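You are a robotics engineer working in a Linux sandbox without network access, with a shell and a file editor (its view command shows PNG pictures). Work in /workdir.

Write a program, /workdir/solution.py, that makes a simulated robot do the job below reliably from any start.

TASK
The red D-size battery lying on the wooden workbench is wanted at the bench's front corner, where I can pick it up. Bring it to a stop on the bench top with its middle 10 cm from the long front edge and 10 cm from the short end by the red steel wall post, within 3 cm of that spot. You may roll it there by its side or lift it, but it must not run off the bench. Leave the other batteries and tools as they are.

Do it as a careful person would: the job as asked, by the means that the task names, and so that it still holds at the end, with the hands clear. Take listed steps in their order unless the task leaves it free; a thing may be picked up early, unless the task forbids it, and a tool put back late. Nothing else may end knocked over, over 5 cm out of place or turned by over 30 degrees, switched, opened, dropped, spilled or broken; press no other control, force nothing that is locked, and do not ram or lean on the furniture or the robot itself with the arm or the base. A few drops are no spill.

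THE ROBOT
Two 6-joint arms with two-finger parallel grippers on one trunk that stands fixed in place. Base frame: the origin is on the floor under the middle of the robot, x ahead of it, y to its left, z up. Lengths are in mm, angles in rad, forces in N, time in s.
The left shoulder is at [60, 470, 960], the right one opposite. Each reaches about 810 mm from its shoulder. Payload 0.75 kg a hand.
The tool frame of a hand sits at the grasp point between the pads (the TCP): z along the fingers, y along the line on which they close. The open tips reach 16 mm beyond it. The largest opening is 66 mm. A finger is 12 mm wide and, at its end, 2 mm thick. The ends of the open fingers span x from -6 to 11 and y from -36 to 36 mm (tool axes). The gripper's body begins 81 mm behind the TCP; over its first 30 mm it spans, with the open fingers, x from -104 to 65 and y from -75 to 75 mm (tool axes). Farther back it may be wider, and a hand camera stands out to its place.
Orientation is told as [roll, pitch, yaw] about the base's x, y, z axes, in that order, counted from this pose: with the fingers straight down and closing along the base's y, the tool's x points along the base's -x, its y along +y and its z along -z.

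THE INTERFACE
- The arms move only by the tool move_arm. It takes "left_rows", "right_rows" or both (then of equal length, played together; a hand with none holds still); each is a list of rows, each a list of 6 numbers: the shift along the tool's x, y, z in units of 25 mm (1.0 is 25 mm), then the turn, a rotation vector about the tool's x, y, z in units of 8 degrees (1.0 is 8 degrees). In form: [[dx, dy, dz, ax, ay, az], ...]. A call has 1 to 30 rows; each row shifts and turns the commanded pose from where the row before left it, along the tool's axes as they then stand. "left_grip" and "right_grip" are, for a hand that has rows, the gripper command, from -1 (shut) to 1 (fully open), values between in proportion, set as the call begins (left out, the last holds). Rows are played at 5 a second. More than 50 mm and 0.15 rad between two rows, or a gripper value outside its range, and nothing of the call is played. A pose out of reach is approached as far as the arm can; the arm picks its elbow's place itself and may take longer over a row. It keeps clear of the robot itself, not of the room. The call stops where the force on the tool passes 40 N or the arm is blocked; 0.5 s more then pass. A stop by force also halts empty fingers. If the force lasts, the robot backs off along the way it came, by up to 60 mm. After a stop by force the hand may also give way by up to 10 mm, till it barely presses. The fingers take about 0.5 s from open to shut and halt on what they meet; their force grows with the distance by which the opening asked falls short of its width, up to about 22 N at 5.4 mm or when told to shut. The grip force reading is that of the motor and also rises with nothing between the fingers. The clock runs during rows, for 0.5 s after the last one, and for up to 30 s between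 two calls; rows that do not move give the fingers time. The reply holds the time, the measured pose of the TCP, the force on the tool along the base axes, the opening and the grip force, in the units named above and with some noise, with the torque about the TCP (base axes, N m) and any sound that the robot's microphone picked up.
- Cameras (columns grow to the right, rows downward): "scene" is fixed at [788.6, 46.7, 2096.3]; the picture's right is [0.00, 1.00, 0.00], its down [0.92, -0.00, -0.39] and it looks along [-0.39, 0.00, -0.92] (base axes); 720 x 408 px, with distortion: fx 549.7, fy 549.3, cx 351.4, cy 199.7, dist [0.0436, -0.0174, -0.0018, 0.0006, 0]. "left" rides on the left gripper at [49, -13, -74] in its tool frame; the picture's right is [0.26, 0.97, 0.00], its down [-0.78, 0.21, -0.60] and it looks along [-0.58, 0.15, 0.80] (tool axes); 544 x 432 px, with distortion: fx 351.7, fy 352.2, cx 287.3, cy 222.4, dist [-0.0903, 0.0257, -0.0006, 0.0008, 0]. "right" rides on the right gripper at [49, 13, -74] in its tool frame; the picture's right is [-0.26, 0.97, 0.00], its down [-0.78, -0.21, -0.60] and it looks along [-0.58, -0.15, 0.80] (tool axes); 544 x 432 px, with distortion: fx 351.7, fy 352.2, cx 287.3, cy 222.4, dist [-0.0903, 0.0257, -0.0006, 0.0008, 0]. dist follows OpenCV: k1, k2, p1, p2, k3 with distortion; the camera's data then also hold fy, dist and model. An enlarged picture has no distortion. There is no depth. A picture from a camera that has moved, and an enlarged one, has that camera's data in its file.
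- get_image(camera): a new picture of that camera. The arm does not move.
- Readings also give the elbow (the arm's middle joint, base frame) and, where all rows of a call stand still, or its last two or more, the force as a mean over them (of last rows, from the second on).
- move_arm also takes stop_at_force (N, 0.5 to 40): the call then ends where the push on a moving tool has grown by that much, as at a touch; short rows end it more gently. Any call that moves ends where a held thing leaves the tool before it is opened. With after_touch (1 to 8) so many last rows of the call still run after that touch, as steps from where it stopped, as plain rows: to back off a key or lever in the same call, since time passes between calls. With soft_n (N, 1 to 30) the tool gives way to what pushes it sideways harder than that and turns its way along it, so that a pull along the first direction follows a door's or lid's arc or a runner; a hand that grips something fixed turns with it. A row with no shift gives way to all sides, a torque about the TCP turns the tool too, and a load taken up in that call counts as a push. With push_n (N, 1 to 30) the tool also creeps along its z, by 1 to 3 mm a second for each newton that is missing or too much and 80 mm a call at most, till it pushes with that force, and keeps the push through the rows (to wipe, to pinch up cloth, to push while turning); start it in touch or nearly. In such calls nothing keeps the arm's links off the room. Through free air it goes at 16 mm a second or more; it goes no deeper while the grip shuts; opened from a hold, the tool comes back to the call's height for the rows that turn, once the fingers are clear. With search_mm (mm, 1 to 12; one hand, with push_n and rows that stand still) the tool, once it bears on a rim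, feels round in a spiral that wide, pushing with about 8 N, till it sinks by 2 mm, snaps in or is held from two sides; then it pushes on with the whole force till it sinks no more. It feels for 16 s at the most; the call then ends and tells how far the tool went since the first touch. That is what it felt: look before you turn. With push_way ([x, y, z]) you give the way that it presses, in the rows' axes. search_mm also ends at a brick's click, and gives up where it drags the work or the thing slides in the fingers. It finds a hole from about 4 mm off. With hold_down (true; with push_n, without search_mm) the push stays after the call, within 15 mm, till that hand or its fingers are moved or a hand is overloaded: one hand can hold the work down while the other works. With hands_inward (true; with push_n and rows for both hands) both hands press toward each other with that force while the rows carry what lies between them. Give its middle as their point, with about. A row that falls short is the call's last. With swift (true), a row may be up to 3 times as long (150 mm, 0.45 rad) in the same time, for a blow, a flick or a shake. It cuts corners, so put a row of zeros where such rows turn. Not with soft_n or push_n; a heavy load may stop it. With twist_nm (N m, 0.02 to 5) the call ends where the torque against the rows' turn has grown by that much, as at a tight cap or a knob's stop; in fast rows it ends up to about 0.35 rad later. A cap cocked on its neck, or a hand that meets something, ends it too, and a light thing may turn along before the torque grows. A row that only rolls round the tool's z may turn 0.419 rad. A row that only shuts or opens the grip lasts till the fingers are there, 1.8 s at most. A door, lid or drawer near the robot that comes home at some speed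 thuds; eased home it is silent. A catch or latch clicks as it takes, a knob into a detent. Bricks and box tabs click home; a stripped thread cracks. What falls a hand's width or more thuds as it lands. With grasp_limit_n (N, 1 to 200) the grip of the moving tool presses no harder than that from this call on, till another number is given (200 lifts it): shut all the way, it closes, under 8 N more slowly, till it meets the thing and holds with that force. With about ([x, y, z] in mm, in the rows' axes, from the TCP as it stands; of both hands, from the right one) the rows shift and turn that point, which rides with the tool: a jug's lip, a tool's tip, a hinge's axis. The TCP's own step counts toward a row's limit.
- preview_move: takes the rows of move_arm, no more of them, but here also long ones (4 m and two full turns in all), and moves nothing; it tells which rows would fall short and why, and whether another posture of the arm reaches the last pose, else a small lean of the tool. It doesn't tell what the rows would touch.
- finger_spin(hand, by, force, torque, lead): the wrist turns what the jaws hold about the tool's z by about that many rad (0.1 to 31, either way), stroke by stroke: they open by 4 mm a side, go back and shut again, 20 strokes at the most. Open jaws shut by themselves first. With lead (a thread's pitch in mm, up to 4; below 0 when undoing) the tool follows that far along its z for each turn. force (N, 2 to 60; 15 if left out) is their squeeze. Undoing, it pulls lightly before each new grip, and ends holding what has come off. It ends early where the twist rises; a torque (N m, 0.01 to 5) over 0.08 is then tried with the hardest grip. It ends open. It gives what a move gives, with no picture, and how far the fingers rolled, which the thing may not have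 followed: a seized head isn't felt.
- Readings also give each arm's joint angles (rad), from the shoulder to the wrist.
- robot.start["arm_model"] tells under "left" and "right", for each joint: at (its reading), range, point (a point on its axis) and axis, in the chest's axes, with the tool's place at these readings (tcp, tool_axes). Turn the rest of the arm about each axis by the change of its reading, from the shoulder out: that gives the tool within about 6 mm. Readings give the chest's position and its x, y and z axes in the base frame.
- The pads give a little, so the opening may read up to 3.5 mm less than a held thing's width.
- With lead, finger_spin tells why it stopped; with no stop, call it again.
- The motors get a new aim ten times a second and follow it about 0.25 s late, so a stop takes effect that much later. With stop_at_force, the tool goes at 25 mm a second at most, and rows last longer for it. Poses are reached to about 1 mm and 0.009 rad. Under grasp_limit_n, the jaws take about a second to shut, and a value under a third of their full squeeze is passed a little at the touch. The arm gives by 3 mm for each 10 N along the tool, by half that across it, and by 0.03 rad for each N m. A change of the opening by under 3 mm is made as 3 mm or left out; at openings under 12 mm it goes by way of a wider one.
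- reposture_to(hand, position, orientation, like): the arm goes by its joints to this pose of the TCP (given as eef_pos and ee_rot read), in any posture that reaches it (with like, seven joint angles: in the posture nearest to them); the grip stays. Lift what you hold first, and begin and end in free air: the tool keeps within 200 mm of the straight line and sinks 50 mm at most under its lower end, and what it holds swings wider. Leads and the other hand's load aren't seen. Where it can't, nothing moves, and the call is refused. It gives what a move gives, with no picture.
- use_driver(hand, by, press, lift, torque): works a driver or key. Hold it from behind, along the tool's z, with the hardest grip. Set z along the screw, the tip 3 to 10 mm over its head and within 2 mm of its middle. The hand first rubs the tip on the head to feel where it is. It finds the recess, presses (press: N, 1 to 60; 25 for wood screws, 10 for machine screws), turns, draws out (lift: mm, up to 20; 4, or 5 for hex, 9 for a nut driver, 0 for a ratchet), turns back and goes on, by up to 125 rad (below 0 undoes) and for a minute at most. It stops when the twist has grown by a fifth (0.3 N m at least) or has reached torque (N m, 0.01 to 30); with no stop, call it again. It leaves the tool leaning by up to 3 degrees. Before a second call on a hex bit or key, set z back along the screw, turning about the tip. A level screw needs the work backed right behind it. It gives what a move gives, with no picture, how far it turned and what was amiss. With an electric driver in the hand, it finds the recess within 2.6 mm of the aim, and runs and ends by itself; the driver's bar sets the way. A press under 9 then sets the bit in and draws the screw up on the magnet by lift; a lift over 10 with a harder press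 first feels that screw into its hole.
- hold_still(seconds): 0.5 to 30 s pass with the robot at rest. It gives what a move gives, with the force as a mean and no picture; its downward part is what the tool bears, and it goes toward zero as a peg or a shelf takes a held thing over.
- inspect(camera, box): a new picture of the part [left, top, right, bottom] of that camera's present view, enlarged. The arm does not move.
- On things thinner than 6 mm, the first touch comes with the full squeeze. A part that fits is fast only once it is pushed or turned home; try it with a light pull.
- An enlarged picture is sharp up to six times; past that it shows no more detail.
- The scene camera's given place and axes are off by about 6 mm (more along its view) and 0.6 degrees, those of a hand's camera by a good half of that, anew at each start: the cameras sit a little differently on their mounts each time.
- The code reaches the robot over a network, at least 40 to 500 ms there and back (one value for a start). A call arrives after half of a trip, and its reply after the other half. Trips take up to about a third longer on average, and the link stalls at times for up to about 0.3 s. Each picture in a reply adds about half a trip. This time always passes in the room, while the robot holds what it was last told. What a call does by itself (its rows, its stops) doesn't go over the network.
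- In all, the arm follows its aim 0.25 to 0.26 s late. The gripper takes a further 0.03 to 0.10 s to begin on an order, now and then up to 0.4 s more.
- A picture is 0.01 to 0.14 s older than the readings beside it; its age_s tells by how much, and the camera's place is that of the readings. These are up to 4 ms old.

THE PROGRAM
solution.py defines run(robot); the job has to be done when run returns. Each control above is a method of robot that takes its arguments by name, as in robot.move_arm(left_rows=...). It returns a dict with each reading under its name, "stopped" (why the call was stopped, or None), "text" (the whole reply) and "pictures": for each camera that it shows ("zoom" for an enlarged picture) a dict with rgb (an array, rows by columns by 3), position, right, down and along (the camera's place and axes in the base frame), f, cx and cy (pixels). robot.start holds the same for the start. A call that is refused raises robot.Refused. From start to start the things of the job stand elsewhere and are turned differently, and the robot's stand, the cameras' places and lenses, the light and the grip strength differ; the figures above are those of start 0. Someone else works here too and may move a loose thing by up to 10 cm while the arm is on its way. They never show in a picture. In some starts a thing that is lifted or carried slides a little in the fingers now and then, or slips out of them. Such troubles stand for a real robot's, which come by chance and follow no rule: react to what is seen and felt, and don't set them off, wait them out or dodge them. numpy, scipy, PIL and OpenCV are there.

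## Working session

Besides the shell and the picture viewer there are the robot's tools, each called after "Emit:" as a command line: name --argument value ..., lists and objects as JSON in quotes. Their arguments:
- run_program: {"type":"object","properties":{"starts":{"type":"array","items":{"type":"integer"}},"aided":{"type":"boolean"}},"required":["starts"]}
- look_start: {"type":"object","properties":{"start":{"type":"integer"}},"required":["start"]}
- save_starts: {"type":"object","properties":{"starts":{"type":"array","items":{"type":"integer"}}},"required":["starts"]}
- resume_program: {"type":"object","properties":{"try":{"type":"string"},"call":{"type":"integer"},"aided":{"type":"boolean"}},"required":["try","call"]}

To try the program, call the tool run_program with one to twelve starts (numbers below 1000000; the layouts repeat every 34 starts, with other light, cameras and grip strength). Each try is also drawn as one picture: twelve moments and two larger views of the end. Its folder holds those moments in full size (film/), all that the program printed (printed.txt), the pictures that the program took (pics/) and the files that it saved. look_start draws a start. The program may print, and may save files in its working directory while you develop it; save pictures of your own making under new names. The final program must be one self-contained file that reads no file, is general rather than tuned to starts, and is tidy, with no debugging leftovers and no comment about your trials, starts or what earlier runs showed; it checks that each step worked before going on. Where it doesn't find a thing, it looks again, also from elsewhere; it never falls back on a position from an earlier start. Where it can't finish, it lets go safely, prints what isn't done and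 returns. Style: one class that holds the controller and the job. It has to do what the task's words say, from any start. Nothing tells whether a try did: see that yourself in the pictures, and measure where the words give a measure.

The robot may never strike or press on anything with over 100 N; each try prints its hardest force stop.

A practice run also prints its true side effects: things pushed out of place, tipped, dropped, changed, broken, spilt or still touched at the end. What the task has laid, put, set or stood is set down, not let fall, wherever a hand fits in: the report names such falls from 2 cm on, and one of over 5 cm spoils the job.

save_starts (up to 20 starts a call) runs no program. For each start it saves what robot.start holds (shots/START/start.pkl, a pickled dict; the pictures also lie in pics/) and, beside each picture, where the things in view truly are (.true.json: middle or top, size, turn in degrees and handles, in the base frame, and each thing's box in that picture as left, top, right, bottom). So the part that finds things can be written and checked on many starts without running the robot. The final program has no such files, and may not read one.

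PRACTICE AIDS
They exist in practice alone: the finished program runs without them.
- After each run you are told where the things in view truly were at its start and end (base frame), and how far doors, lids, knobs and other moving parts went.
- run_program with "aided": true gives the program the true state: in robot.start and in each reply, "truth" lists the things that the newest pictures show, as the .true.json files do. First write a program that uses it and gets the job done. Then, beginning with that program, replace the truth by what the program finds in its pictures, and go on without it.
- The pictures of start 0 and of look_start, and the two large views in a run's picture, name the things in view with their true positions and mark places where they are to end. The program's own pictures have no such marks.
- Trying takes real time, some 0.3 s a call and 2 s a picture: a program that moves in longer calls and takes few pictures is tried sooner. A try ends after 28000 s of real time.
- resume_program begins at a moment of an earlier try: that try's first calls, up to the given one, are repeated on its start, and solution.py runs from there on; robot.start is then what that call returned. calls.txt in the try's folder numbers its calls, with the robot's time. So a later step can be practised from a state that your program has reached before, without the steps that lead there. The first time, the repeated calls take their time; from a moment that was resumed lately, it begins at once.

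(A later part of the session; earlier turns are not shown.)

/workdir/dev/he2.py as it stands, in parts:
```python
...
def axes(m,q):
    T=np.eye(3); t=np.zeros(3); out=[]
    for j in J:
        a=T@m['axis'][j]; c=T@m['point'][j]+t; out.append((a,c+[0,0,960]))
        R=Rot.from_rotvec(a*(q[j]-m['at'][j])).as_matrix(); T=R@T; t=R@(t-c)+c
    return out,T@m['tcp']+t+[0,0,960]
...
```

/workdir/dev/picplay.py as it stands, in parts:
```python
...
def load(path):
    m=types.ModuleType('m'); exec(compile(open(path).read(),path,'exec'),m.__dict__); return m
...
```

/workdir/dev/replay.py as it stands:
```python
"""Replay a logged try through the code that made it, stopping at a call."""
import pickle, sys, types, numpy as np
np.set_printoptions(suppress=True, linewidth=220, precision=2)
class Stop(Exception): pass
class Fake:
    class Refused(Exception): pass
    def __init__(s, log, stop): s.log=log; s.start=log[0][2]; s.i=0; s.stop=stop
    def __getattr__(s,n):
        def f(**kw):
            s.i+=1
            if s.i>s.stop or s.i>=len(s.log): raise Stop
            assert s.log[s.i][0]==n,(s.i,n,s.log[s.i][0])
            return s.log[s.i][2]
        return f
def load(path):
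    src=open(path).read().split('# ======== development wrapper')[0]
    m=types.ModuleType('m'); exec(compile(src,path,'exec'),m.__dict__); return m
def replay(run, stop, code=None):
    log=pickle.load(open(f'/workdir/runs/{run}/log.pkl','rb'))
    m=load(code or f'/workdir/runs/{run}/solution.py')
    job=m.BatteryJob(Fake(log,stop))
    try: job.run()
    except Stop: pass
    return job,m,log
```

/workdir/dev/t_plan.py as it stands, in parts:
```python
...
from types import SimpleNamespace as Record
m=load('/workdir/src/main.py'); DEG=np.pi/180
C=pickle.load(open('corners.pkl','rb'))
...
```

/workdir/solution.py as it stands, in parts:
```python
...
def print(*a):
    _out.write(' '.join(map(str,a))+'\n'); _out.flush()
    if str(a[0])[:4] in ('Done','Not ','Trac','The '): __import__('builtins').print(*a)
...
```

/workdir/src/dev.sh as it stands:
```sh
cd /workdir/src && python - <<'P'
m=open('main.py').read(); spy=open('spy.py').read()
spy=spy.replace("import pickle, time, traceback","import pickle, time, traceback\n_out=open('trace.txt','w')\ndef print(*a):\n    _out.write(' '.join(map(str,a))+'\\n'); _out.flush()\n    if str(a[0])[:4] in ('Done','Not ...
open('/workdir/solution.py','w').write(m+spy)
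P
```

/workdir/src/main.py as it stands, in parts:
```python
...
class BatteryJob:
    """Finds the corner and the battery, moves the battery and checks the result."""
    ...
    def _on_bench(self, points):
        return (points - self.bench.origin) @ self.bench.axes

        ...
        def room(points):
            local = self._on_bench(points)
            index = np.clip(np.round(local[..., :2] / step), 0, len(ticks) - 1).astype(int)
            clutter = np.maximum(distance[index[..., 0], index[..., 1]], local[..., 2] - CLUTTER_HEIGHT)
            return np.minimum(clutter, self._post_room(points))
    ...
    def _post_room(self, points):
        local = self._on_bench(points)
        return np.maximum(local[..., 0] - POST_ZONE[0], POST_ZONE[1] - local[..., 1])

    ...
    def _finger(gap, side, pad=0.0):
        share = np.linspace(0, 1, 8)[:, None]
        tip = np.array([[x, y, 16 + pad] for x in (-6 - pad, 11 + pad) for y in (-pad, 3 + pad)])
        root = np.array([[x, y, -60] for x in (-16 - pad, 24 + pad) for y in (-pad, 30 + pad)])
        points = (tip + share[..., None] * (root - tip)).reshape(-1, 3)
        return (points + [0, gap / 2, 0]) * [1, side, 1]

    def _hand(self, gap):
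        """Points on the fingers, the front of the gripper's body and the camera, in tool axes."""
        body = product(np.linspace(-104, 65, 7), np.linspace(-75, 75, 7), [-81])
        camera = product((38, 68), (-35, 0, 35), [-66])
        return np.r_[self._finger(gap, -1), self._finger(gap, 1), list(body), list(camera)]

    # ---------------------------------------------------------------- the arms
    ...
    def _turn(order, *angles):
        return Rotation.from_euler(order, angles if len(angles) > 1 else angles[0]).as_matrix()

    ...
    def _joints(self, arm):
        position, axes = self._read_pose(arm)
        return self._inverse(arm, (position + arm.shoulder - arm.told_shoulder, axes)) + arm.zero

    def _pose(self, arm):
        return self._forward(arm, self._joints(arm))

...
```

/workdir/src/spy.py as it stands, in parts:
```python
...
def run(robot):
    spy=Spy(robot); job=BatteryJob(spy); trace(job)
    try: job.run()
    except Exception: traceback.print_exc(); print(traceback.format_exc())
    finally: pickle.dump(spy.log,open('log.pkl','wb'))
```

Emit:
run_program --starts '[170,171,172,176,179,187,196,197]' --aided true

```text
start 170: the program ran to its end; ended at 65 s after 25 calls; force stops 0; side effects: none; picture: runs/030_start170/film.png
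truly, at the start (base frame, mm): d-size battery middle [568.0, 152.0, 946.0], turned -88.0 degrees; battery tester minus contact middle [642.0, 102.0, 957.0], slid to -0.0 (shut 0.0, open 8.0)
truly, at the end (base frame, mm): d-size battery middle [568.0, 152.0, 946.0], turned -88.0 degrees; battery tester minus contact middle [642.0, 102.0, 957.0], slid to -0.0 (shut 0.0, open 8.0); battery tester middle [684.0, 91.0, 948.0], turned -45.0 degrees; battery tester test button middle [742.0, 75.0, 967.0], slid to -0.0 (shut 0.0, open 4.0)
truly, parts that move: battery tester minus contact slides from 0 (shut) to 8 (open) mm: -0 at the start, -0 to -0 on the way, -0 at the end; battery tester test button slides from 0 (shut) to 4 (open) mm: -0 at the start, -0 to -0 on the way, -0 at the end; left nail slides from 0 (shut) to 26 (open) mm: 0 at the start, 0 to 0 on the way, 0 at the end
Traceback (most recent call last):
  File "solution.py", line 978, in run
    try: job.run()
         ~~~~~~~^^
  File "solution.py", line 84, in run
    self._do_job()
    ~~~~~~~~~~~~^^
  File "solution.py", line 987, in _stress
    rng=np.random.default_rng(int(self.robot.log[-1][2]['t']*1000))
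                                  ~~~~~~~~~~~~~~~~~~~~~^^^^^
KeyError: 't'
Traceback (most recent call last):
  File "solution.py", line 978, in run
    try: job.run()
         ~~~~~~~^^
  File "solution.py", line 84, in run
    self._do_job()
    ~~~~~~~~~~~~^^
  File "solution.py", line 987, in _stress
    rng=np.random.default_rng(int(self.robot.log[-1][2]['t']*1000))
                                  ~~~~~~~~~~~~~~~~~~~~~^^^^^
KeyError: 't'

start 171: the program ran to its end; ended at 64 s after 25 calls; force stops 0; side effects: none; picture: runs/030_start171/film.png
truly, at the start (base frame, mm): d-size battery middle [493.0, 69.0, 946.0], turned 73.0 degrees; battery tester minus contact middle [529.0, -10.0, 957.0], slid to -0.0 (shut 0.0, open 8.0); battery tester middle [572.0, -22.0, 948.0], turned -45.0 degrees; battery tester test button middle [630.0, -37.0, 967.0], slid to -0.0 (shut 0.0, open 4.0)
truly, at the end (base frame, mm): d-size battery middle [493.0, 69.0, 946.0], turned 73.0 degrees; battery tester minus contact middle [529.0, -10.0, 957.0], slid to -0.0 (shut 0.0, open 8.0); battery tester middle [572.0, -22.0, 948.0], turned -45.0 degrees; d-size battery middle [626.0, 173.0, 950.0], turned -45.0 degrees; battery tray middle [675.0, 169.0, 937.0], turned -135.0 degrees; d-size battery middle [665.0, 212.0, 950.0], turned -45.0 degrees
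truly, parts that move: battery tester minus contact slides from 0 (shut) to 8 (open) mm: -0 at the start, -0 to -0 on the way, -0 at the end; battery tester test button slides from 0 (shut) to 4 (open) mm: -0 at the start, -0 to -0 on the way, -0 at the end; left nail slides from 0 (shut) to 26 (open) mm: 0 at the start, 0 to 0 on the way, 0 at the end
Traceback (most recent call last):
  File "solution.py", line 978, in run
    try: job.run()
         ~~~~~~~^^
  File "solution.py", line 84, in run
    self._do_job()
    ~~~~~~~~~~~~^^
  File "solution.py", line 987, in _stress
    rng=np.random.default_rng(int(self.robot.log[-1][2]['t']*1000))
                                  ~~~~~~~~~~~~~~~~~~~~~^^^^^
KeyError: 't'
Traceback (most recent call last):
  File "solution.py", line 978, in run
    try: job.run()
         ~~~~~~~^^
  File "solution.py", line 84, in run
    self._do_job()
    ~~~~~~~~~~~~^^
  File "solution.py", line 987, in _stress
    rng=np.random.default_rng(int(self.robot.log[-1][2]['t']*1000))
                                  ~~~~~~~~~~~~~~~~~~~~~^^^^^
KeyError: 't'

start 172: the program ran to its end; ended at 61 s after 25 calls; force stops 0; side effects: none; picture: runs/030_start172/film.png
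truly, at the start (base frame, mm): d-size battery middle [409.0, 265.0, 946.0], turned 63.0 degrees; battery tester minus contact middle [431.0, 353.0, 957.0], slid to -0.0 (shut 0.0, open 8.0); battery tester middle [470.0, 375.0, 948.0], turned 0.0 degrees; d-size battery middle [370.0, 551.0, 950.0], turned 0.0 degrees; battery tester test button middle [522.0, 405.0, 967.0], slid to -0.0 (shut 0.0, open 4.0); d-size battery middle [370.0, 606.0, 950.0], turned 0.0 degrees; battery tray middle [408.0, 583.0, 937.0], turned -90.0 degrees; d-size battery middle [445.0, 606.0, 950.0], turned 0.0 degrees
truly, at the end (base frame, mm): d-size battery middle [409.0, 265.0, 946.0], turned 63.0 degrees; battery tester minus contact middle [431.0, 353.0, 957.0], slid to -0.0 (shut 0.0, open 8.0); battery tester middle [470.0, 375.0, 948.0], turned 0.0 degrees; battery tester test button middle [522.0, 405.0, 967.0], slid to -0.0 (shut 0.0, open 4.0); d-size battery middle [370.0, 551.0, 950.0], turned 0.0 degrees; battery tray middle [408.0, 583.0, 937.0], turned -90.0 degrees; d-size battery middle [370.0, 606.0, 950.0], turned 0.0 degrees; d-size battery middle [445.0, 606.0, 950.0], turned 0.0 degrees
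truly, parts that move: battery tester minus contact slides from 0 (shut) to 8 (open) mm: -0 at the start, -0 to -0 on the way, -0 at the end; battery tester test button slides from 0 (shut) to 4 (open) mm: -0 at the start, -0 to -0 on the way, -0 at the end; left nail slides from 0 (shut) to 26 (open) mm: 0 at the start, 0 to 0 on the way, 0 at the end
Traceback (most recent call last):
  File "solution.py", line 978, in run
    try: job.run()
         ~~~~~~~^^
  File "solution.py", line 84, in run
    self._do_job()
    ~~~~~~~~~~~~^^
  File "solution.py", line 987, in _stress
    rng=np.random.default_rng(int(self.robot.log[-1][2]['t']*1000))
                                  ~~~~~~~~~~~~~~~~~~~~~^^^^^
KeyError: 't'
Traceback (most recent call last):
  File "solution.py", line 978, in run
    try: job.run()
         ~~~~~~~^^
  File "solution.py", line 84, in run
    self._do_job()
    ~~~~~~~~~~~~^^
  File "solution.py", line 987, in _stress
    rng=np.random.default_rng(int(self.robot.log[-1][2]['t']*1000))
                                  ~~~~~~~~~~~~~~~~~~~~~^^^^^
KeyError: 't'

start 176: the program ran to its end; ended at 72 s after 28 calls; force stops 0; side effects: none; picture: runs/030_start176/film.png
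truly, at the start (base frame, mm): d-size battery middle [427.0, 24.0, 946.0], turned 154.0 degrees; battery tester minus contact middle [541.0, 2.0, 957.0], slid to -0.0 (shut 0.0, open 8.0); battery tester middle [584.0, -10.0, 948.0], turned -45.0 degrees; d-size battery middle [638.0, 185.0, 950.0], turned -45.0 degrees; battery tester test button middle [642.0, -25.0, 967.0], slid to -0.0 (shut 0.0, open 4.0); d-size battery middle [677.0, 224.0, 950.0], turned -45.0 degrees
truly, at the end (base frame, mm): d-size battery middle [427.0, 24.0, 946.0], turned 154.0 degrees; battery tester minus contact middle [541.0, 2.0, 957.0], slid to -0.0 (shut 0.0, open 8.0); battery tester middle [584.0, -10.0, 948.0], turned -45.0 degrees; battery tester test button middle [642.0, -25.0, 967.0], slid to -0.0 (shut 0.0, open 4.0); d-size battery middle [638.0, 185.0, 950.0], turned -45.0 degrees; battery tray middle [687.0, 181.0, 937.0], turned -135.0 degrees; left nail middle [799.0, -63.0, 1001.0], slid to 0.0 (shut 0.0, open 26.0)
truly, parts that move: battery tester minus contact slides from 0 (shut) to 8 (open) mm: -0 at the start, -0 to -0 on the way, -0 at the end; battery tester test button slides from 0 (shut) to 4 (open) mm: -0 at the start, -0 to -0 on the way, -0 at the end; left nail slides from 0 (shut) to 26 (open) mm: 0 at the start, 0 to 0 on the way, 0 at the end
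Traceback (most recent call last):
  File "solution.py", line 978, in run
    try: job.run()
         ~~~~~~~^^
  File "solution.py", line 84, in run
    self._do_job()
    ~~~~~~~~~~~~^^
  File "solution.py", line 987, in _stress
    rng=np.random.default_rng(int(self.robot.log[-1][2]['t']*1000))
                                  ~~~~~~~~~~~~~~~~~~~~~^^^^^
KeyError: 't'
Traceback (most recent call last):
  File "solution.py", line 978, in run
    try: job.run()
         ~~~~~~~^^
  File "solution.py", line 84, in run
    self._do_job()
    ~~~~~~~~~~~~^^
  File "solution.py", line 987, in _stress
    rng=np.random.default_rng(int(self.robot.log[-1][2]['t']*1000))
                                  ~~~~~~~~~~~~~~~~~~~~~^^^^^
KeyError: 't'

start 179: the program ran to its end; ended at 69 s after 25 calls; force stops 0; side effects: none; picture: runs/030_start179/film.png
truly, at the start (base frame, mm): d-size battery middle [345.0, 308.0, 946.0], turned -144.0 degrees; battery tester minus contact middle [432.0, 448.0, 957.0], slid to -0.0 (shut 0.0, open 8.0); battery tester middle [471.0, 470.0, 948.0], turned 0.0 degrees; battery tester test button middle [523.0, 500.0, 967.0], slid to -0.0 (shut 0.0, open 4.0); d-size battery middle [371.0, 646.0, 950.0], turned 0.0 degrees; left nail middle [610.0, 520.0, 1001.0], slid to 0.0 (shut 0.0, open 26.0); battery tray middle [409.0, 678.0, 937.0], turned -90.0 degrees; d-size battery middle [371.0, 701.0, 950.0], turned 0.0 degrees; d-size battery middle [446.0, 701.0, 950.0], turned 0.0 degrees; middle nail middle [680.0, 520.0, 1001.0], slid to 0.0 (shut 0.0, open 26.0); nailing block middle [680.0, 520.0, 962.0], turned 0.0 degrees; right nail middle [750.0, 520.0, 1001.0], slid to 0.0 (shut 0.0, open 26.0)
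truly, at the end (base frame, mm): d-size battery middle [345.0, 308.0, 946.0], turned -144.0 degrees; battery tester minus contact middle [432.0, 448.0, 957.0], slid to -0.0 (shut 0.0, open 8.0); battery tester middle [471.0, 470.0, 948.0], turned 0.0 degrees; battery tester test button middle [523.0, 500.0, 967.0], slid to -0.0 (shut 0.0, open 4.0)
truly, parts that move: battery tester minus contact slides from 0 (shut) to 8 (open) mm: -0 at the start, -0 to -0 on the way, -0 at the end; battery tester test button slides from 0 (shut) to 4 (open) mm: -0 at the start, -0 to -0 on the way, -0 at the end; left nail slides from 0 (shut) to 26 (open) mm: 0 at the start, 0 to 0 on the way, 0 at the end; middle nail slides from 0 (shut) to 26 (open) mm: 0 at the start, 0 to 0 on the way, 0 at the end; right nail slides from 0 (shut) to 26 (open) mm: 0 at the start, 0 to 0 on the way, 0 at the end
Traceback (most recent call last):
  File "solution.py", line 978, in run
    try: job.run()
         ~~~~~~~^^
  File "solution.py", line 84, in run
    self._do_job()
    ~~~~~~~~~~~~^^
  File "solution.py", line 987, in _stress
    rng=np.random.default_rng(int(self.robot.log[-1][2]['t']*1000))
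                                  ~~~~~~~~~~~~~~~~~~~~~^^^^^
KeyError: 't'
Traceback (most recent call last):
  File "solution.py", line 978, in run
    try: job.run()
         ~~~~~~~^^
  File "solution.py", line 84, in run
    self._do_job()
    ~~~~~~~~~~~~^^
  File "solution.py", line 987, in _stress
    rng=np.random.default_rng(int(self.robot.log[-1][2]['t']*1000))
                                  ~~~~~~~~~~~~~~~~~~~~~^^^^^
KeyError: 't'

start 187: the program ran to its end; ended at 65 s after 25 calls; force stops 0; side effects: none; picture: runs/030_start187/film.png
truly, at the start (base frame, mm): d-size battery middle [468.0, -28.0, 946.0], turned -158.0 degrees; battery tester minus contact middle [672.0, 32.0, 957.0], slid to -0.0 (shut 0.0, open 8.0)
truly, at the end (base frame, mm): d-size battery middle [468.0, -28.0, 946.0], turned -158.0 degrees; battery tester minus contact middle [672.0, 32.0, 957.0], slid to -0.0 (shut 0.0, open 8.0); battery tester middle [715.0, 21.0, 948.0], turned -45.0 degrees; battery tester test button middle [773.0, 5.0, 967.0], slid to -0.0 (shut 0.0, open 4.0)
truly, parts that move: battery tester minus contact slides from 0 (shut) to 8 (open) mm: -0 at the start, -0 to -0 on the way, -0 at the end; battery tester test button slides from 0 (shut) to 4 (open) mm: -0 at the start, -0 to -0 on the way, -0 at the end; left nail slides from 0 (shut) to 26 (open) mm: 0 at the start, 0 to 0 on the way, 0 at the end
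Traceback (most recent call last):
  File "solution.py", line 978, in run
    try: job.run()
         ~~~~~~~^^
  File "solution.py", line 84, in run
    self._do_job()
    ~~~~~~~~~~~~^^
  File "solution.py", line 987, in _stress
    rng=np.random.default_rng(int(self.robot.log[-1][2]['t']*1000))
                                  ~~~~~~~~~~~~~~~~~~~~~^^^^^
KeyError: 't'
Traceback (most recent call last):
  File "solution.py", line 978, in run
    try: job.run()
         ~~~~~~~^^
  File "solution.py", line 84, in run
    self._do_job()
    ~~~~~~~~~~~~^^
  File "solution.py", line 987, in _stress
    rng=np.random.default_rng(int(self.robot.log[-1][2]['t']*1000))
                                  ~~~~~~~~~~~~~~~~~~~~~^^^^^
KeyError: 't'

start 196: the program ran to its end; ended at 67 s after 24 calls; force stops 0; side effects: none; picture: runs/030_start196/film.png
truly, at the start (base frame, mm): d-size battery middle [535.0, 82.0, 946.0], turned 9.0 degrees; battery tester minus contact middle [599.0, 34.0, 957.0], slid to -0.0 (shut 0.0, open 8.0)
truly, at the end (base frame, mm): d-size battery middle [535.0, 82.0, 946.0], turned 9.0 degrees; battery tester minus contact middle [599.0, 34.0, 957.0], slid to -0.0 (shut 0.0, open 8.0); battery tester middle [642.0, 23.0, 948.0], turned -45.0 degrees
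truly, parts that move: battery tester minus contact slides from 0 (shut) to 8 (open) mm: -0 at the start, -0 to -0 on the way, -0 at the end; battery tester test button slides from 0 (shut) to 4 (open) mm: -0 at the start, -0 to -0 on the way, -0 at the end; left nail slides from 0 (shut) to 26 (open) mm: 0 at the start, 0 to 0 on the way, 0 at the end
Traceback (most recent call last):
  File "solution.py", line 978, in run
    try: job.run()
         ~~~~~~~^^
  File "solution.py", line 84, in run
    self._do_job()
    ~~~~~~~~~~~~^^
  File "solution.py", line 987, in _stress
    rng=np.random.default_rng(int(self.robot.log[-1][2]['t']*1000))
                                  ~~~~~~~~~~~~~~~~~~~~~^^^^^
KeyError: 't'
Traceback (most recent call last):
  File "solution.py", line 978, in run
    try: job.run()
         ~~~~~~~^^
  File "solution.py", line 84, in run
    self._do_job()
    ~~~~~~~~~~~~^^
  File "solution.py", line 987, in _stress
    rng=np.random.default_rng(int(self.robot.log[-1][2]['t']*1000))
                                  ~~~~~~~~~~~~~~~~~~~~~^^^^^
KeyError: 't'

start 197: the program ran to its end; ended at 64 s after 24 calls; force stops 0; side effects: none; picture: runs/030_start197/film.png
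truly, at the start (base frame, mm): d-size battery middle [420.0, 23.0, 946.0], turned 75.0 degrees; battery tester minus contact middle [599.0, 60.0, 957.0], slid to -0.0 (shut 0.0, open 8.0); battery tester middle [642.0, 48.0, 948.0], turned -45.0 degrees; battery tester test button middle [700.0, 33.0, 967.0], slid to -0.0 (shut 0.0, open 4.0)
truly, at the end (base frame, mm): d-size battery middle [420.0, 23.0, 946.0], turned 75.0 degrees; battery tester minus contact middle [599.0, 60.0, 957.0], slid to -0.0 (shut 0.0, open 8.0); battery tester middle [642.0, 48.0, 948.0], turned -45.0 degrees; battery tester test button middle [700.0, 33.0, 967.0], slid to -0.0 (shut 0.0, open 4.0)
truly, parts that move: battery tester minus contact slides from 0 (shut) to 8 (open) mm: -0 at the start, -0 to -0 on the way, -0 at the end; battery tester test button slides from 0 (shut) to 4 (open) mm: -0 at the start, -0 to -0 on the way, -0 at the end; left nail slides from 0 (shut) to 26 (open) mm: 0 at the start, 0 to 0 on the way, 0 at the end
Traceback (most recent call last):
  File "solution.py", line 978, in run
    try: job.run()
         ~~~~~~~^^
  File "solution.py", line 84, in run
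    self._do_job()
    ~~~~~~~~~~~~^^
  File "solution.py", line 987, in _stress
    rng=np.random.default_rng(int(self.robot.log[-1][2]['t']*1000))
                                  ~~~~~~~~~~~~~~~~~~~~~^^^^^
KeyError: 't'
Traceback (most recent call last):
  File "solution.py", line 978, in run
    try: job.run()
         ~~~~~~~^^
  File "solution.py", line 84, in run
    self._do_job()
    ~~~~~~~~~~~~^^
  File "solution.py", line 987, in _stress
    rng=np.random.default_rng(int(self.robot.log[-1][2]['t']*1000))
                                  ~~~~~~~~~~~~~~~~~~~~~^^^^^
KeyError: 't'
```

```bash
cd /workdir; sed -i "s/self.robot.log\[-1\]\[2\]\['t'\]/self.state['t']/" src/stress.sh; sed -i "s/except Exception: traceback.print_exc(); print(traceback.format_exc())/except Exception: print(traceback.format_exc()[:0]+'Trace '+traceback.format_exc()[-260:])/" src/spy.py; sh src/stress.sh; python -m py_compile solution.py; grep -n "default_rng" solution.py
```

```text
987:    rng=np.random.default_rng(int(self.state['t']*1000))
```

Emit:
run_program --starts '[170,171,172,176,179,187,196,197]' --aided true

```text
start 170: the program ran to its end; ended at 570 s after 278 calls; force stops 2, the hardest at 40 N; side effects: none; picture: runs/031_start170/film.png
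truly, at the start (base frame, mm): d-size battery middle [568.0, 152.0, 946.0], turned -88.0 degrees; battery tester minus contact middle [642.0, 102.0, 957.0], slid to -0.0 (shut 0.0, open 8.0)
truly, at the end (base frame, mm): d-size battery middle [407.0, -55.0, 946.0], turned -64.0 degrees; main bench top top [1167.0, -389.0, 930.0], turned -135.0 degrees
truly, parts that move: battery tester minus contact slides from 0 (shut) to 8 (open) mm: -0 at the start, -0 to -0 on the way, -0 at the end; battery tester test button slides from 0 (shut) to 4 (open) mm: -0 at the start, -0 to -0 on the way, -0 at the end; left nail slides from 0 (shut) to 26 (open) mm: 0 at the start, 0 to 0 on the way, 0 at the end; middle nail slides from 0 (shut) to 26 (open) mm: 0 at the start, 0 to 0 on the way, 0 at the end; right nail slides from 0 (shut) to 26 (open) mm: 0 at the start, 0 to 0 on the way, 0 at the end
Done stress: [146. 284. 334.] laid 2 -> 1 in 36 calls/1 | [121. 303. 348.] laid 4 -> 1 in 37 calls/1 | [ 73. 426. 297.] laid 8 -> 2 in 40 calls/1

start 171: the program ran to its end; ended at 592 s after 309 calls; force stops 0; side effects: none; picture: runs/031_start171/film.png
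truly, at the start (base frame, mm): d-size battery middle [493.0, 69.0, 946.0], turned 73.0 degrees; battery tester minus contact middle [529.0, -10.0, 957.0], slid to -0.0 (shut 0.0, open 8.0); battery tester middle [572.0, -22.0, 948.0], turned -45.0 degrees; battery tester test button middle [630.0, -37.0, 967.0], slid to -0.0 (shut 0.0, open 4.0)
truly, at the end (base frame, mm): d-size battery middle [372.0, -86.0, 946.0], turned 69.0 degrees
truly, parts that move: battery tester minus contact slides from 0 (shut) to 8 (open) mm: -0 at the start, -0 to -0 on the way, -0 at the end; battery tester test button slides from 0 (shut) to 4 (open) mm: -0 at the start, -0 to -0 on the way, -0 at the end; left nail slides from 0 (shut) to 26 (open) mm: 0 at the start, 0 to 0 on the way, 0 at the end; middle nail slides from 0 (shut) to 26 (open) mm: 0 at the start, 0 to 0 on the way, 0 at the end; right nail slides from 0 (shut) to 26 (open) mm: 0 at the start, 0 to 0 on the way, 0 at the end
Done stress: [ 93. 377. 145.] laid 7 -> 2 in 37 calls/1 | [ 79. 234. 160.] laid 1 -> 0 in 36 calls/1 | [ 34. 245.  69.] laid 1 -> 2 in 44 calls/1

start 172: the program ran to its end; ended at 430 s after 255 calls; force stops 0; side effects: none; picture: runs/031_start172/film.png
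truly, at the start (base frame, mm): d-size battery middle [409.0, 265.0, 946.0], turned 63.0 degrees; battery tester minus contact middle [431.0, 353.0, 957.0], slid to -0.0 (shut 0.0, open 8.0); battery tester middle [470.0, 375.0, 948.0], turned 0.0 degrees; d-size battery middle [370.0, 551.0, 950.0], turned 0.0 degrees; battery tester test button middle [522.0, 405.0, 967.0], slid to -0.0 (shut 0.0, open 4.0); d-size battery middle [370.0, 606.0, 950.0], turned 0.0 degrees; battery tray middle [408.0, 583.0, 937.0], turned -90.0 degrees; d-size battery middle [445.0, 606.0, 950.0], turned 0.0 degrees
truly, at the end (base frame, mm): d-size battery middle [372.0, 200.0, 946.0], turned 51.0 degrees; battery tester minus contact middle [431.0, 353.0, 957.0], slid to -0.0 (shut 0.0, open 8.0); battery tester middle [470.0, 375.0, 948.0], turned 0.0 degrees; d-size battery middle [370.0, 551.0, 950.0], turned 0.0 degrees; battery tester test button middle [522.0, 405.0, 968.0], slid to -0.0 (shut 0.0, open 4.0); battery tray middle [408.0, 583.0, 937.0], turned -90.0 degrees
truly, parts that move: battery tester minus contact slides from 0 (shut) to 8 (open) mm: -0 at the start, -0 to -0 on the way, -0 at the end; battery tester test button slides from 0 (shut) to 4 (open) mm: -0 at the start, -0 to -0 on the way, -0 at the end; left nail slides from 0 (shut) to 26 (open) mm: 0 at the start, 0 to 0 on the way, 0 at the end; middle nail slides from 0 (shut) to 26 (open) mm: 0 at the start, 0 to 0 on the way, 0 at the end
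Done stress: [195. 187.  81.] laid 1 -> 1 in 36 calls/1 | [ 67. 145. 141.] laid 1 -> 2 in 34 calls/1 | [ 66. 216.  51.] laid 1 -> 3 in 33 calls/1

start 176: the program ran to its end; ended at 534 s after 280 calls; force stops 0; side effects: none; picture: runs/031_start176/film.png
truly, at the start (base frame, mm): d-size battery middle [427.0, 24.0, 946.0], turned 154.0 degrees; battery tester minus contact middle [541.0, 2.0, 957.0], slid to -0.0 (shut 0.0, open 8.0); battery tester middle [584.0, -10.0, 948.0], turned -45.0 degrees; d-size battery middle [638.0, 185.0, 950.0], turned -45.0 degrees; battery tester test button middle [642.0, -25.0, 967.0], slid to -0.0 (shut 0.0, open 4.0); d-size battery middle [677.0, 224.0, 950.0], turned -45.0 degrees
truly, at the end (base frame, mm): d-size battery middle [375.0, -88.0, 946.0], turned 130.0 degrees
truly, parts that move: battery tester minus contact slides from 0 (shut) to 8 (open) mm: -0 at the start, -0 to -0 on the way, -0 at the end; battery tester test button slides from 0 (shut) to 4 (open) mm: -0 at the start, -0 to -0 on the way, -0 at the end; left nail slides from 0 (shut) to 26 (open) mm: 0 at the start, 0 to 0 on the way, 0 at the end; middle nail slides from 0 (shut) to 26 (open) mm: 0 at the start, 0 to 0 on the way, 0 at the end
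Done stress: [132. 170. 116.] laid 1 -> 1 in 35 calls/1 | [ 87. 144. 101.] laid 2 -> 2 in 37 calls/1 | [ 45. 269. 175.] laid 3 -> 3 in 34 calls/1

start 179: the program ran to its end; ended at 479 s after 245 calls; force stops 0; side effects: none; picture: runs/031_start179/film.png
truly, at the start (base frame, mm): d-size battery middle [345.0, 308.0, 946.0], turned -144.0 degrees; battery tester minus contact middle [432.0, 448.0, 957.0], slid to -0.0 (shut 0.0, open 8.0); battery tester middle [471.0, 470.0, 948.0], turned 0.0 degrees; battery tester test button middle [523.0, 500.0, 967.0], slid to -0.0 (shut 0.0, open 4.0); d-size battery middle [371.0, 646.0, 950.0], turned 0.0 degrees; left nail middle [610.0, 520.0, 1001.0], slid to 0.0 (shut 0.0, open 26.0); battery tray middle [409.0, 678.0, 937.0], turned -90.0 degrees; d-size battery middle [371.0, 701.0, 950.0], turned 0.0 degrees; d-size battery middle [446.0, 701.0, 950.0], turned 0.0 degrees; middle nail middle [680.0, 520.0, 1001.0], slid to 0.0 (shut 0.0, open 26.0); nailing block middle [680.0, 520.0, 962.0], turned 0.0 degrees; right nail middle [750.0, 520.0, 1001.0], slid to 0.0 (shut 0.0, open 26.0)
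truly, at the end (base frame, mm): d-size battery middle [322.0, 205.0, 946.0], turned -117.0 degrees; battery tester minus contact middle [432.0, 448.0, 957.0], slid to -0.0 (shut 0.0, open 8.0); battery tester middle [471.0, 470.0, 948.0], turned 0.0 degrees; battery tester test button middle [523.0, 500.0, 967.0], slid to -0.0 (shut 0.0, open 4.0)
truly, parts that move: battery tester minus contact slides from 0 (shut) to 8 (open) mm: -0 at the start, -0 to -0 on the way, -0 at the end; battery tester test button slides from 0 (shut) to 4 (open) mm: -0 at the start, -0 to -0 on the way, -0 at the end; left nail slides from 0 (shut) to 26 (open) mm: 0 at the start, 0 to 0 on the way, 0 at the end; middle nail slides from 0 (shut) to 26 (open) mm: 0 at the start, 0 to 0 on the way, 0 at the end; right nail slides from 0 (shut) to 26 (open) mm: 0 at the start, 0 to 0 on the way, 0 at the end
Done stress: [ 75. 240. 231.] laid 6 -> 1 in 35 calls/1 | [166. 263. 244.] laid 1 -> 3 in 34 calls/1 | [132. 277. 243.] laid 0 -> 2 in 36 calls/1

start 187: the program ran to its end; ended at 474 s after 251 calls; force stops 0; side effects: none; picture: runs/031_start187/film.png
truly, at the start (base frame, mm): d-size battery middle [468.0, -28.0, 946.0], turned -158.0 degrees; battery tester minus contact middle [672.0, 32.0, 957.0], slid to -0.0 (shut 0.0, open 8.0)
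truly, at the end (base frame, mm): d-size battery middle [480.0, -125.0, 946.0], turned -128.0 degrees
truly, parts that move: battery tester minus contact slides from 0 (shut) to 8 (open) mm: -0 at the start, -0 to -0 on the way, -0 at the end; battery tester test button slides from 0 (shut) to 4 (open) mm: -0 at the start, -0 to -0 on the way, -0 at the end; left nail slides from 0 (shut) to 26 (open) mm: 0 at the start, 0 to 0 on the way, 0 at the end; middle nail slides from 0 (shut) to 26 (open) mm: 0 at the start, 0 to 0 on the way, 0 at the end
Done stress: [ 97. 206. 187.] laid 1 -> 5 in 37 calls/1 | [ 48.  70. 232.] laid 1 -> 1 in 36 calls/1 | [ 75. 245. 232.] laid 1 -> 1 in 38 calls/1

start 196: the program ran to its end; ended at 193 s after 69 calls; force stops 1, the hardest at 40 N; side effects: none; picture: runs/031_start196/film.png
truly, at the start (base frame, mm): d-size battery middle [535.0, 82.0, 946.0], turned 9.0 degrees; battery tester minus contact middle [599.0, 34.0, 957.0], slid to -0.0 (shut 0.0, open 8.0)
truly, at the end (base frame, mm): d-size battery middle [535.0, 82.0, 946.0], turned 9.0 degrees; main bench top top [1167.0, -459.0, 930.0], turned -135.0 degrees
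truly, parts that move: battery tester minus contact slides from 0 (shut) to 8 (open) mm: -0 at the start, -0 to -0 on the way, -0 at the end; battery tester test button slides from 0 (shut) to 4 (open) mm: -0 at the start, -0 to -0 on the way, -0 at the end; left nail slides from 0 (shut) to 26 (open) mm: 0 at the start, 0 to 0 on the way, 0 at the end; middle nail slides from 0 (shut) to 26 (open) mm: 0 at the start, 0 to 0 on the way, 0 at the end
Not done: the battery is not known to lie on the corner spot (the left arm met something on its way).

start 197: the program ran to its end; ended at 469 s after 265 calls; force stops 0; side effects: none; picture: runs/031_start197/film.png
truly, at the start (base frame, mm): d-size battery middle [420.0, 23.0, 946.0], turned 75.0 degrees; battery tester minus contact middle [599.0, 60.0, 957.0], slid to -0.0 (shut 0.0, open 8.0); battery tester middle [642.0, 48.0, 948.0], turned -45.0 degrees; battery tester test button middle [700.0, 33.0, 967.0], slid to -0.0 (shut 0.0, open 4.0)
truly, at the end (base frame, mm): d-size battery middle [408.0, -50.0, 946.0], turned 81.0 degrees
truly, parts that move: battery tester minus contact slides from 0 (shut) to 8 (open) mm: -0 at the start, -0 to -0 on the way, -0 at the end; battery tester test button slides from 0 (shut) to 4 (open) mm: -0 at the start, -0 to -0 on the way, -0 at the end; left nail slides from 0 (shut) to 26 (open) mm: 0 at the start, 0 to 0 on the way, 0 at the end; middle nail slides from 0 (shut) to 26 (open) mm: 0 at the start, 0 to 0 on the way, 0 at the end
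Done stress: [134. 171.  78.] laid 3 -> 1 in 38 calls/1 | None laid 1 -> 1 in 39 calls/1 | [142. 122.  80.] laid 1 -> 1 in 36 calls/1
```

```bash
cd /workdir; tail -14 runs/031_start196/trace.txt | cut -c1-260; echo; grep -B3 -A2 '!!' runs/031_start170/trace.txt | cut -c1-240; python - <<'P'
import pickle,numpy as np
for d in ('031_start196','031_start170'):
    L=pickle.load(open(f'runs/{d}/log.pkl','rb'))
    for i,(n,k,r) in enumerate(L):
        if r.get('stopped'):
            a='left' if 'left_rows' in k else 'right'
            j=max(j for j in range(i) if a+'_eef_pos' in L[j][2]); p=L[j][2]
            print(d,i,len(k[a+'_rows']),'rows\n from',p[a+'_eef_pos'],p[a+'_joint angles'],'\n to  ',r[a+'_eef_pos'],r[a+'_joint angles'],r[a+'_force'],r[a+'_elbow'])
P
```

```text
[  4    10s cpu 0.2] _battery_in scene [550.3  93.4 959.3] uv [ 51.  339.3  39.3] yaw 10 fit 0.17 white 347 truth (array([535.,  82., 946.]), 9.0)
[  4    10s cpu 0.5] _find_bench [ 285.8 -113.   942.8] -43.5 {'scene': array([0.2, 0.3], dtype=float32)}
[ 24    67s cpu 1.0] _match_grain 1376 across 0
[ 24    67s cpu 2.8] _fit_hand right True zero [ 0.  -0.2 -0.   1.4 -1.4 -1. ] mount [ 1.5  1.7 -1.6] [ 0.1  0.3 -0. ] shoulder [0. 0. 0.] level 931.5
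[ 24    67s cpu 3.7] _measure_corner [ 268.8 -118.   931.5] -44.75 goal [ 410.2 -117.4  931.5]
=== LAY [ 38.3 439.8] -23.36507490374558
[ 28    82s cpu 0.2] _battery_in scene [550.2  93.4 948. ] uv [ 51.  348.2  16.5] yaw 10 fit 0.27 white 360 truth (array([535.,  82., 946.]), 9.0)
[ 28    82s cpu 0.3] _plan left cost 29 gap 66.0 tilt 38 roll 0 skew 0 grip [550.2  93.4 954.9] q [-47.2  53.1  42.8  34.7  65.6 -66.8] place [ 38.3 439.8  23.4] via [ 44.7 394.   41.4]
[ 48   134s cpu 0.4] _match_grain 98 across 96
[ 48   134s cpu 1.2] _fit_hand left False zero [-0.6 -0.  -0.   0.2 -0.4  1.8] mount [-2.4  0.5  1. ] [ 0.  -0.2  0.1] shoulder [-0.6  7.   0.7] level 931.5
   !! 66 stopped in row 12 (left hand): the arm was blocked (hand on something outside); the commanded pose is now the measured one 
   !! 67 stopped in row 8 (left hand): the force on the tool passed its limit at 40 N (the readings are from after the stop); the commanded pose is now the measured one 
Not done: the battery is not known to lie on the corner spot (the left arm met something on its way).

[226   473s cpu 0.0] _set_gap 48 -> 48.3
[227   474s cpu 0.0] _set_gap 52 -> 52.3
[228   476s cpu 0.0] _set_gap 66 -> 65.9
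   !! 230 stopped in row 10 (left hand): the force on the tool passed its limit at 40 N (the readings are from after the stop); the commanded pose is now the measured one 
   !! 231 stopped in row 10 (left hand): the force on the tool passed its limit at 40 N (the readings are from after the stop); the commanded pose is now the measured one 
[231   482s cpu 0.0] _glide False to h=74 err [-13.9 -39.4 -33.9] 5.0 gap 65.9
[231   482s cpu 0.0] _set_gap 66 -> 65.9
031_start196 66 24 rows
 from [572.8, 195.1, 1045.0] [0.387, 0.466, 0.0, 1.068, 0.342, 1.133, 0.867] 
 to   [561.0, 173.6, 1063.9] [0.478, 0.436, 0.0, 1.045, 0.18, 1.124, 1.307] [-9.2, 1.5, -1.7] [221.2, 387.0, 1207.0]
031_start196 67 30 rows
 from [561.0, 173.6, 1063.9] [0.478, 0.436, 0.0, 1.045, 0.18, 1.124, 1.307] 
 to   [534.6, 187.3, 1057.2] [0.48, 0.393, 0.0, 1.103, 0.171, 1.218, 1.159] [-9.0, 5.6, -4.3] [210.9, 392.0, 1213.8]
031_start170 230 13 rows
 from [629.1, 198.6, 947.7] [0.253, 0.766, 0.0, 0.951, 0.742, 1.096, -1.311] 
 to   [607.2, 208.3, 963.9] [0.239, 0.696, 0.0, 1.021, 0.749, 1.164, -1.333] [-14.0, 3.2, -2.9] [291.0, 414.1, 1152.0]
031_start170 231 10 rows
 from [607.2, 208.3, 963.9] [0.239, 0.696, 0.0, 1.021, 0.749, 1.164, -1.333] 
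 to   [600.2, 208.9, 963.7] [0.239, 0.689, 0.0, 1.031, 0.747, 1.19, -1.332] [3.6, -1.2, 0.1] [290.1, 414.0, 1154.1]
```

```bash
cd /workdir; cat > dev/t_post3.py <<'P'
import sys,pickle,numpy as np,re
sys.path.insert(0,'/workdir/src'); import main as M
from types import SimpleNamespace as R
np.set_printoptions(suppress=True,precision=0,linewidth=200)
G=pickle.load(open('/workdir/dev/goals.pkl','rb'))
for d in ('031_start196','031_start170'):
    L=pickle.load(open(f'/workdir/runs/{d}/log.pkl','rb')); J=M.BatteryJob(R(start=L[0][2])); A=J._turn('Z',-np.pi/4)
    J.bench=R(origin=np.r_[G[int(d[-3:])%34],930]-A@[100,100,0],axes=A); arm=J.arms[0]; rows=[]
    for i,(n,k,r) in enumerate(L):
        if 'left_rows' not in k: continue
        J.state=r; p,ax=J._pose(arm); H=J._hand(66); P=p+H@ax.T; room=J._post_room(P); j=room.argmin()
        w=p-200*ax[:,2]; q=J._joints(arm); e=arm.shoulder+arm.links[0]*J._turn('ZY',q[0],q[1])[:,2]
        if r.get('stopped') or room.min()<12: print(d,i,'STOP' if r.get('stopped') else '    ','hand room %.0f'%room.min(),'at',H[j],J._on_bench(P[j]),'wrist',J._on_bench(w),'elbow',J._on_bench(e),'tcp',J._on_bench(p))
P
python dev/t_post3.py
```

```text
031_start196 1      hand room -89 at [-104.   75.  -81.] [-609.  594.  340.] wrist [-543.  484.  459.] elbow [-564.  214.  330.] tcp [-543.  483.  259.]
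031_start196 31      hand room 9 at [ 65. -75. -81.] [-97. 496. 174.] wrist [-90. 401. 296.] elbow [-379.  323.  272.] tcp [-10. 424. 114.]
031_start196 35      hand room -4 at [ 65.  75. -81.] [-83. 509. 149.] wrist [-103.  430.  280.] elbow [-387.  333.  275.] tcp [-11. 412. 103.]
031_start196 41      hand room -1 at [-20.  75. -81.] [-60. 506. 199.] wrist [-87. 416. 304.] elbow [-372.  330.  265.] tcp [-25. 440. 116.]
031_start196 45      hand room -31 at [-104.   75.  -81.] [-91. 536. 154.] wrist [-115.  432.  293.] elbow [-397.  332.  282.] tcp [-21. 406. 118.]
031_start196 47      hand room -8 at [-104.  -75.  -81.] [-68. 513. 196.] wrist [-93. 373. 298.] elbow [-386.  311.  279.] tcp [-12. 396. 117.]
031_start196 54      hand room -17 at [ 65.  75. -81.] [-72. 543. 138.] wrist [-96. 463. 268.] elbow [-374.  350.  261.] tcp [  9. 453.  99.]
031_start196 58      hand room 10 at [-20.  75. -81.] [-67. 495. 223.] wrist [-103.  405.  327.] elbow [-387.  324.  277.] tcp [-30. 427. 142.]
031_start196 60      hand room -11 at [-20.  75. -81.] [-66. 516. 192.] wrist [-103.  418.  288.] elbow [-389.  328.  278.] tcp [-14. 456. 113.]
031_start196 62      hand room 6 at [-76.  75. -81.] [-49. 500. 196.] wrist [-78. 356. 259.] elbow [-373.  306.  270.] tcp [ 13. 433.  99.]
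031_start196 64      hand room -35 at [-76.  75. -81.] [-90. 540. 144.] wrist [-110.  463.  282.] elbow [-386.  347.  271.] tcp [ -3. 443. 115.]
031_start196 66 STOP hand room -14 at [-104.   50.  -81.] [-88. 519. 172.] wrist [-103.  419.  303.] elbow [-387.  329.  277.] tcp [  4. 419. 134.]
031_start196 67 STOP hand room -16 at [-104.   75.  -81.] [-119.  521.  168.] wrist [-113.  415.  306.] elbow [-398.  325.  284.] tcp [-24. 410. 127.]
031_start170 1      hand room -39 at [-104.  -75.  -81.] [-456.  544.  339.] wrist [-524.  435.  458.] elbow [-506.  165.  330.] tcp [-524.  435.  258.]
031_start170 230 STOP hand room 31 at [ 65.   0. -81.] [-24. 483.  48.] wrist [-53. 503. 178.] elbow [-307.  349.  222.] tcp [ 62. 427.  34.]
031_start170 231 STOP hand room 26 at [ 65.   0. -81.] [-29. 480.  48.] wrist [-55. 503. 179.] elbow [-308.  348.  223.] tcp [ 56. 422.  34.]
```

```bash
cd /workdir; cp src/main.py src/main_v5.py; python - <<'P'
p='src/main.py'; s=open(p).read()
a='''        """Points on the fingers, the front of the gripper's body and the camera, in tool axes."""
        body = product(np.linspace(-104, 65, 7), np.linspace(-75, 75, 7), [-81])
        camera = product((38, 68), (-35, 0, 35), [-66])
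        return np.r_[self._finger(gap, -1), self._finger(gap, 1), list(body), list(camera)]
'''
b='''        """Points on the fingers, the front of the gripper's body, the camera and the wrist, in tool axes."""
        body = product(np.linspace(-104, 65, 7), np.linspace(-75, 75, 7), [-81])
        camera = product((38, 68), (-35, 0, 35), [-66])
        wrist = product((-35, 0, 35), (-35, 0, 35), (-170, -230))
        return np.r_[self._finger(gap, -1), self._finger(gap, 1), list(body), list(camera), list(wrist)]
'''
assert a in s; open(p,'w').write(s.replace(a,b))
P
awk 'length>110' src/main.py; cat dev/t_plan.py
```

```text
from replay import *
import json,glob,multiprocessing as mp
from types import SimpleNamespace as Record
m=load('/workdir/src/main.py'); DEG=np.pi/180
C=pickle.load(open('corners.pkl','rb'))
def setup(s):
    st=pickle.load(open(f'../shots/{s}/start.pkl','rb'))
    J=m.BatteryJob(Record(start=st)); c,a,b,y=C[s]
    a=np.radians(round(np.degrees(a)/45)*45)
    J.bench=Record(origin=np.r_[c,930.],axes=J._turn('Z',a)); T={}
    for f in glob.glob(f'../shots/{s}/pics/*.true.json'):
        j=json.load(open(f))
        for t in (j if isinstance(j,list) else j.get('things',j)): T.setdefault(t['name'],t)
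    if 'battery tester' in T: t=J._on_bench(np.array(T['battery tester']['centre']))[:2]
    elif 'battery tester minus contact' in T: t=J._on_bench(np.array(T['battery tester minus contact']['centre']))[:2]+[39,22]
    else: t=np.array([200,340.])
    boxes=[(t,np.array([70,45.])),(t+[-62,208],np.array([80,60.])),(np.array([460,420.]),np.array([110,55.]))]
    def dist(uv): return np.min([ (np.abs(uv-c)-h).max(-1) for c,h in boxes],axis=0)
    def room(points):
        l=J._on_bench(points); return np.minimum(np.maximum(dist(l[...,:2]),l[...,2]-42),J._post_room(points))
    J._map_room=lambda:room
    for arm in J.arms: arm.calibrated=False
    min(J.arms,key=lambda a:np.linalg.norm(a.shoulder-J._from_bench(100,100))).calibrated=True
    return J,np.array(b,float),np.radians(y),dist,room
def trial(arg):
    s,k=arg; J,b,y,dist,room=setup(s); rng=np.random.default_rng(s*100+k)
    if k:
        for _ in range(999):
            a=rng.uniform(0,2*np.pi); p=b+rng.uniform(40,100)*np.array([np.cos(a),np.sin(a),0]); y2=y+rng.uniform(-.6,.6)
            ends=np.array([J._on_bench(p+e*np.array([np.cos(y2),np.sin(y2),0]))[:2] for e in (-20,0,20)])
            if ends.min()>25 and dist(ends).min()>22 and np.linalg.norm(ends[1]-100)>40: b,y=p,y2; break
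    B=Record(centre=b,yaw=y); out=f'{s:2d}.{k} uv {J._on_bench(b)[:2].round()} d {[int(np.linalg.norm((b-a.shoulder)[:2])) for a in J.arms]}'; worst=99; bad=False;clr=99
    for i in range(4):
        if J._miss(B)<15: break
        try: P=J._plan(B)
        except RuntimeError as e: out+=' FAIL'; bad=True; break
        P.arm.calibrated=True
        poses=[P.grip,J._backed(P.grip),P.place,J._backed(P.place)]+P.route
        el=[J._inverse(P.arm,p)[2]/DEG for p in poses]; worst=min(worst,min(el))
        c=room(P.grip[0]+J._hand(P.gap)@P.grip[1].T).min(); clr=min(clr,c)
        out+=f' | {P.arm.name[0]} c{P.cost:.0f} t{np.degrees(np.arccos(min(1,-P.grip[1][2,2]))):.0f} r{np.degrees(np.arcsin(P.grip[1][2,1])):.0f} sk{(np.degrees(np.arctan2(-P.grip[1][0,1],P.grip[1][1,1])-B.yaw)+90)%180-90:.0f} g{P.gap:.0f} el {min(el[:2]):.0f},{min(el[2:4]):.0f} clr {c:.0f} lift {P.route[0][0][2]-P.grip[0][2]:.0f}'
        turn=P.place[1]@P.grip[1].T
        B=Record(centre=P.place[0]+turn@(B.centre-P.grip[0]),yaw=B.yaw+np.arctan2(turn[1,0],turn[0,0]))
    else: out+=' LOOP'; bad=True
    return out,worst,bad,i,clr
if __name__=='__main__':
    N=int(sys.argv[1])
    with mp.Pool() as p: R=p.map(trial,[(s,k) for s in range(34) for k in range(N)])
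    for o,w,bad,i,c in R:
        if bad or (w<float(sys.argv[2]) or c<3): print(o)
    W=np.array([r[1] for r in R]); print('n',len(R),'bad',sum(r[2] for r in R),'transfers',np.bincount([r[3] for r in R]),'elbow<30,35,40',[(W<x).sum() for x in (30,35,40)])
```

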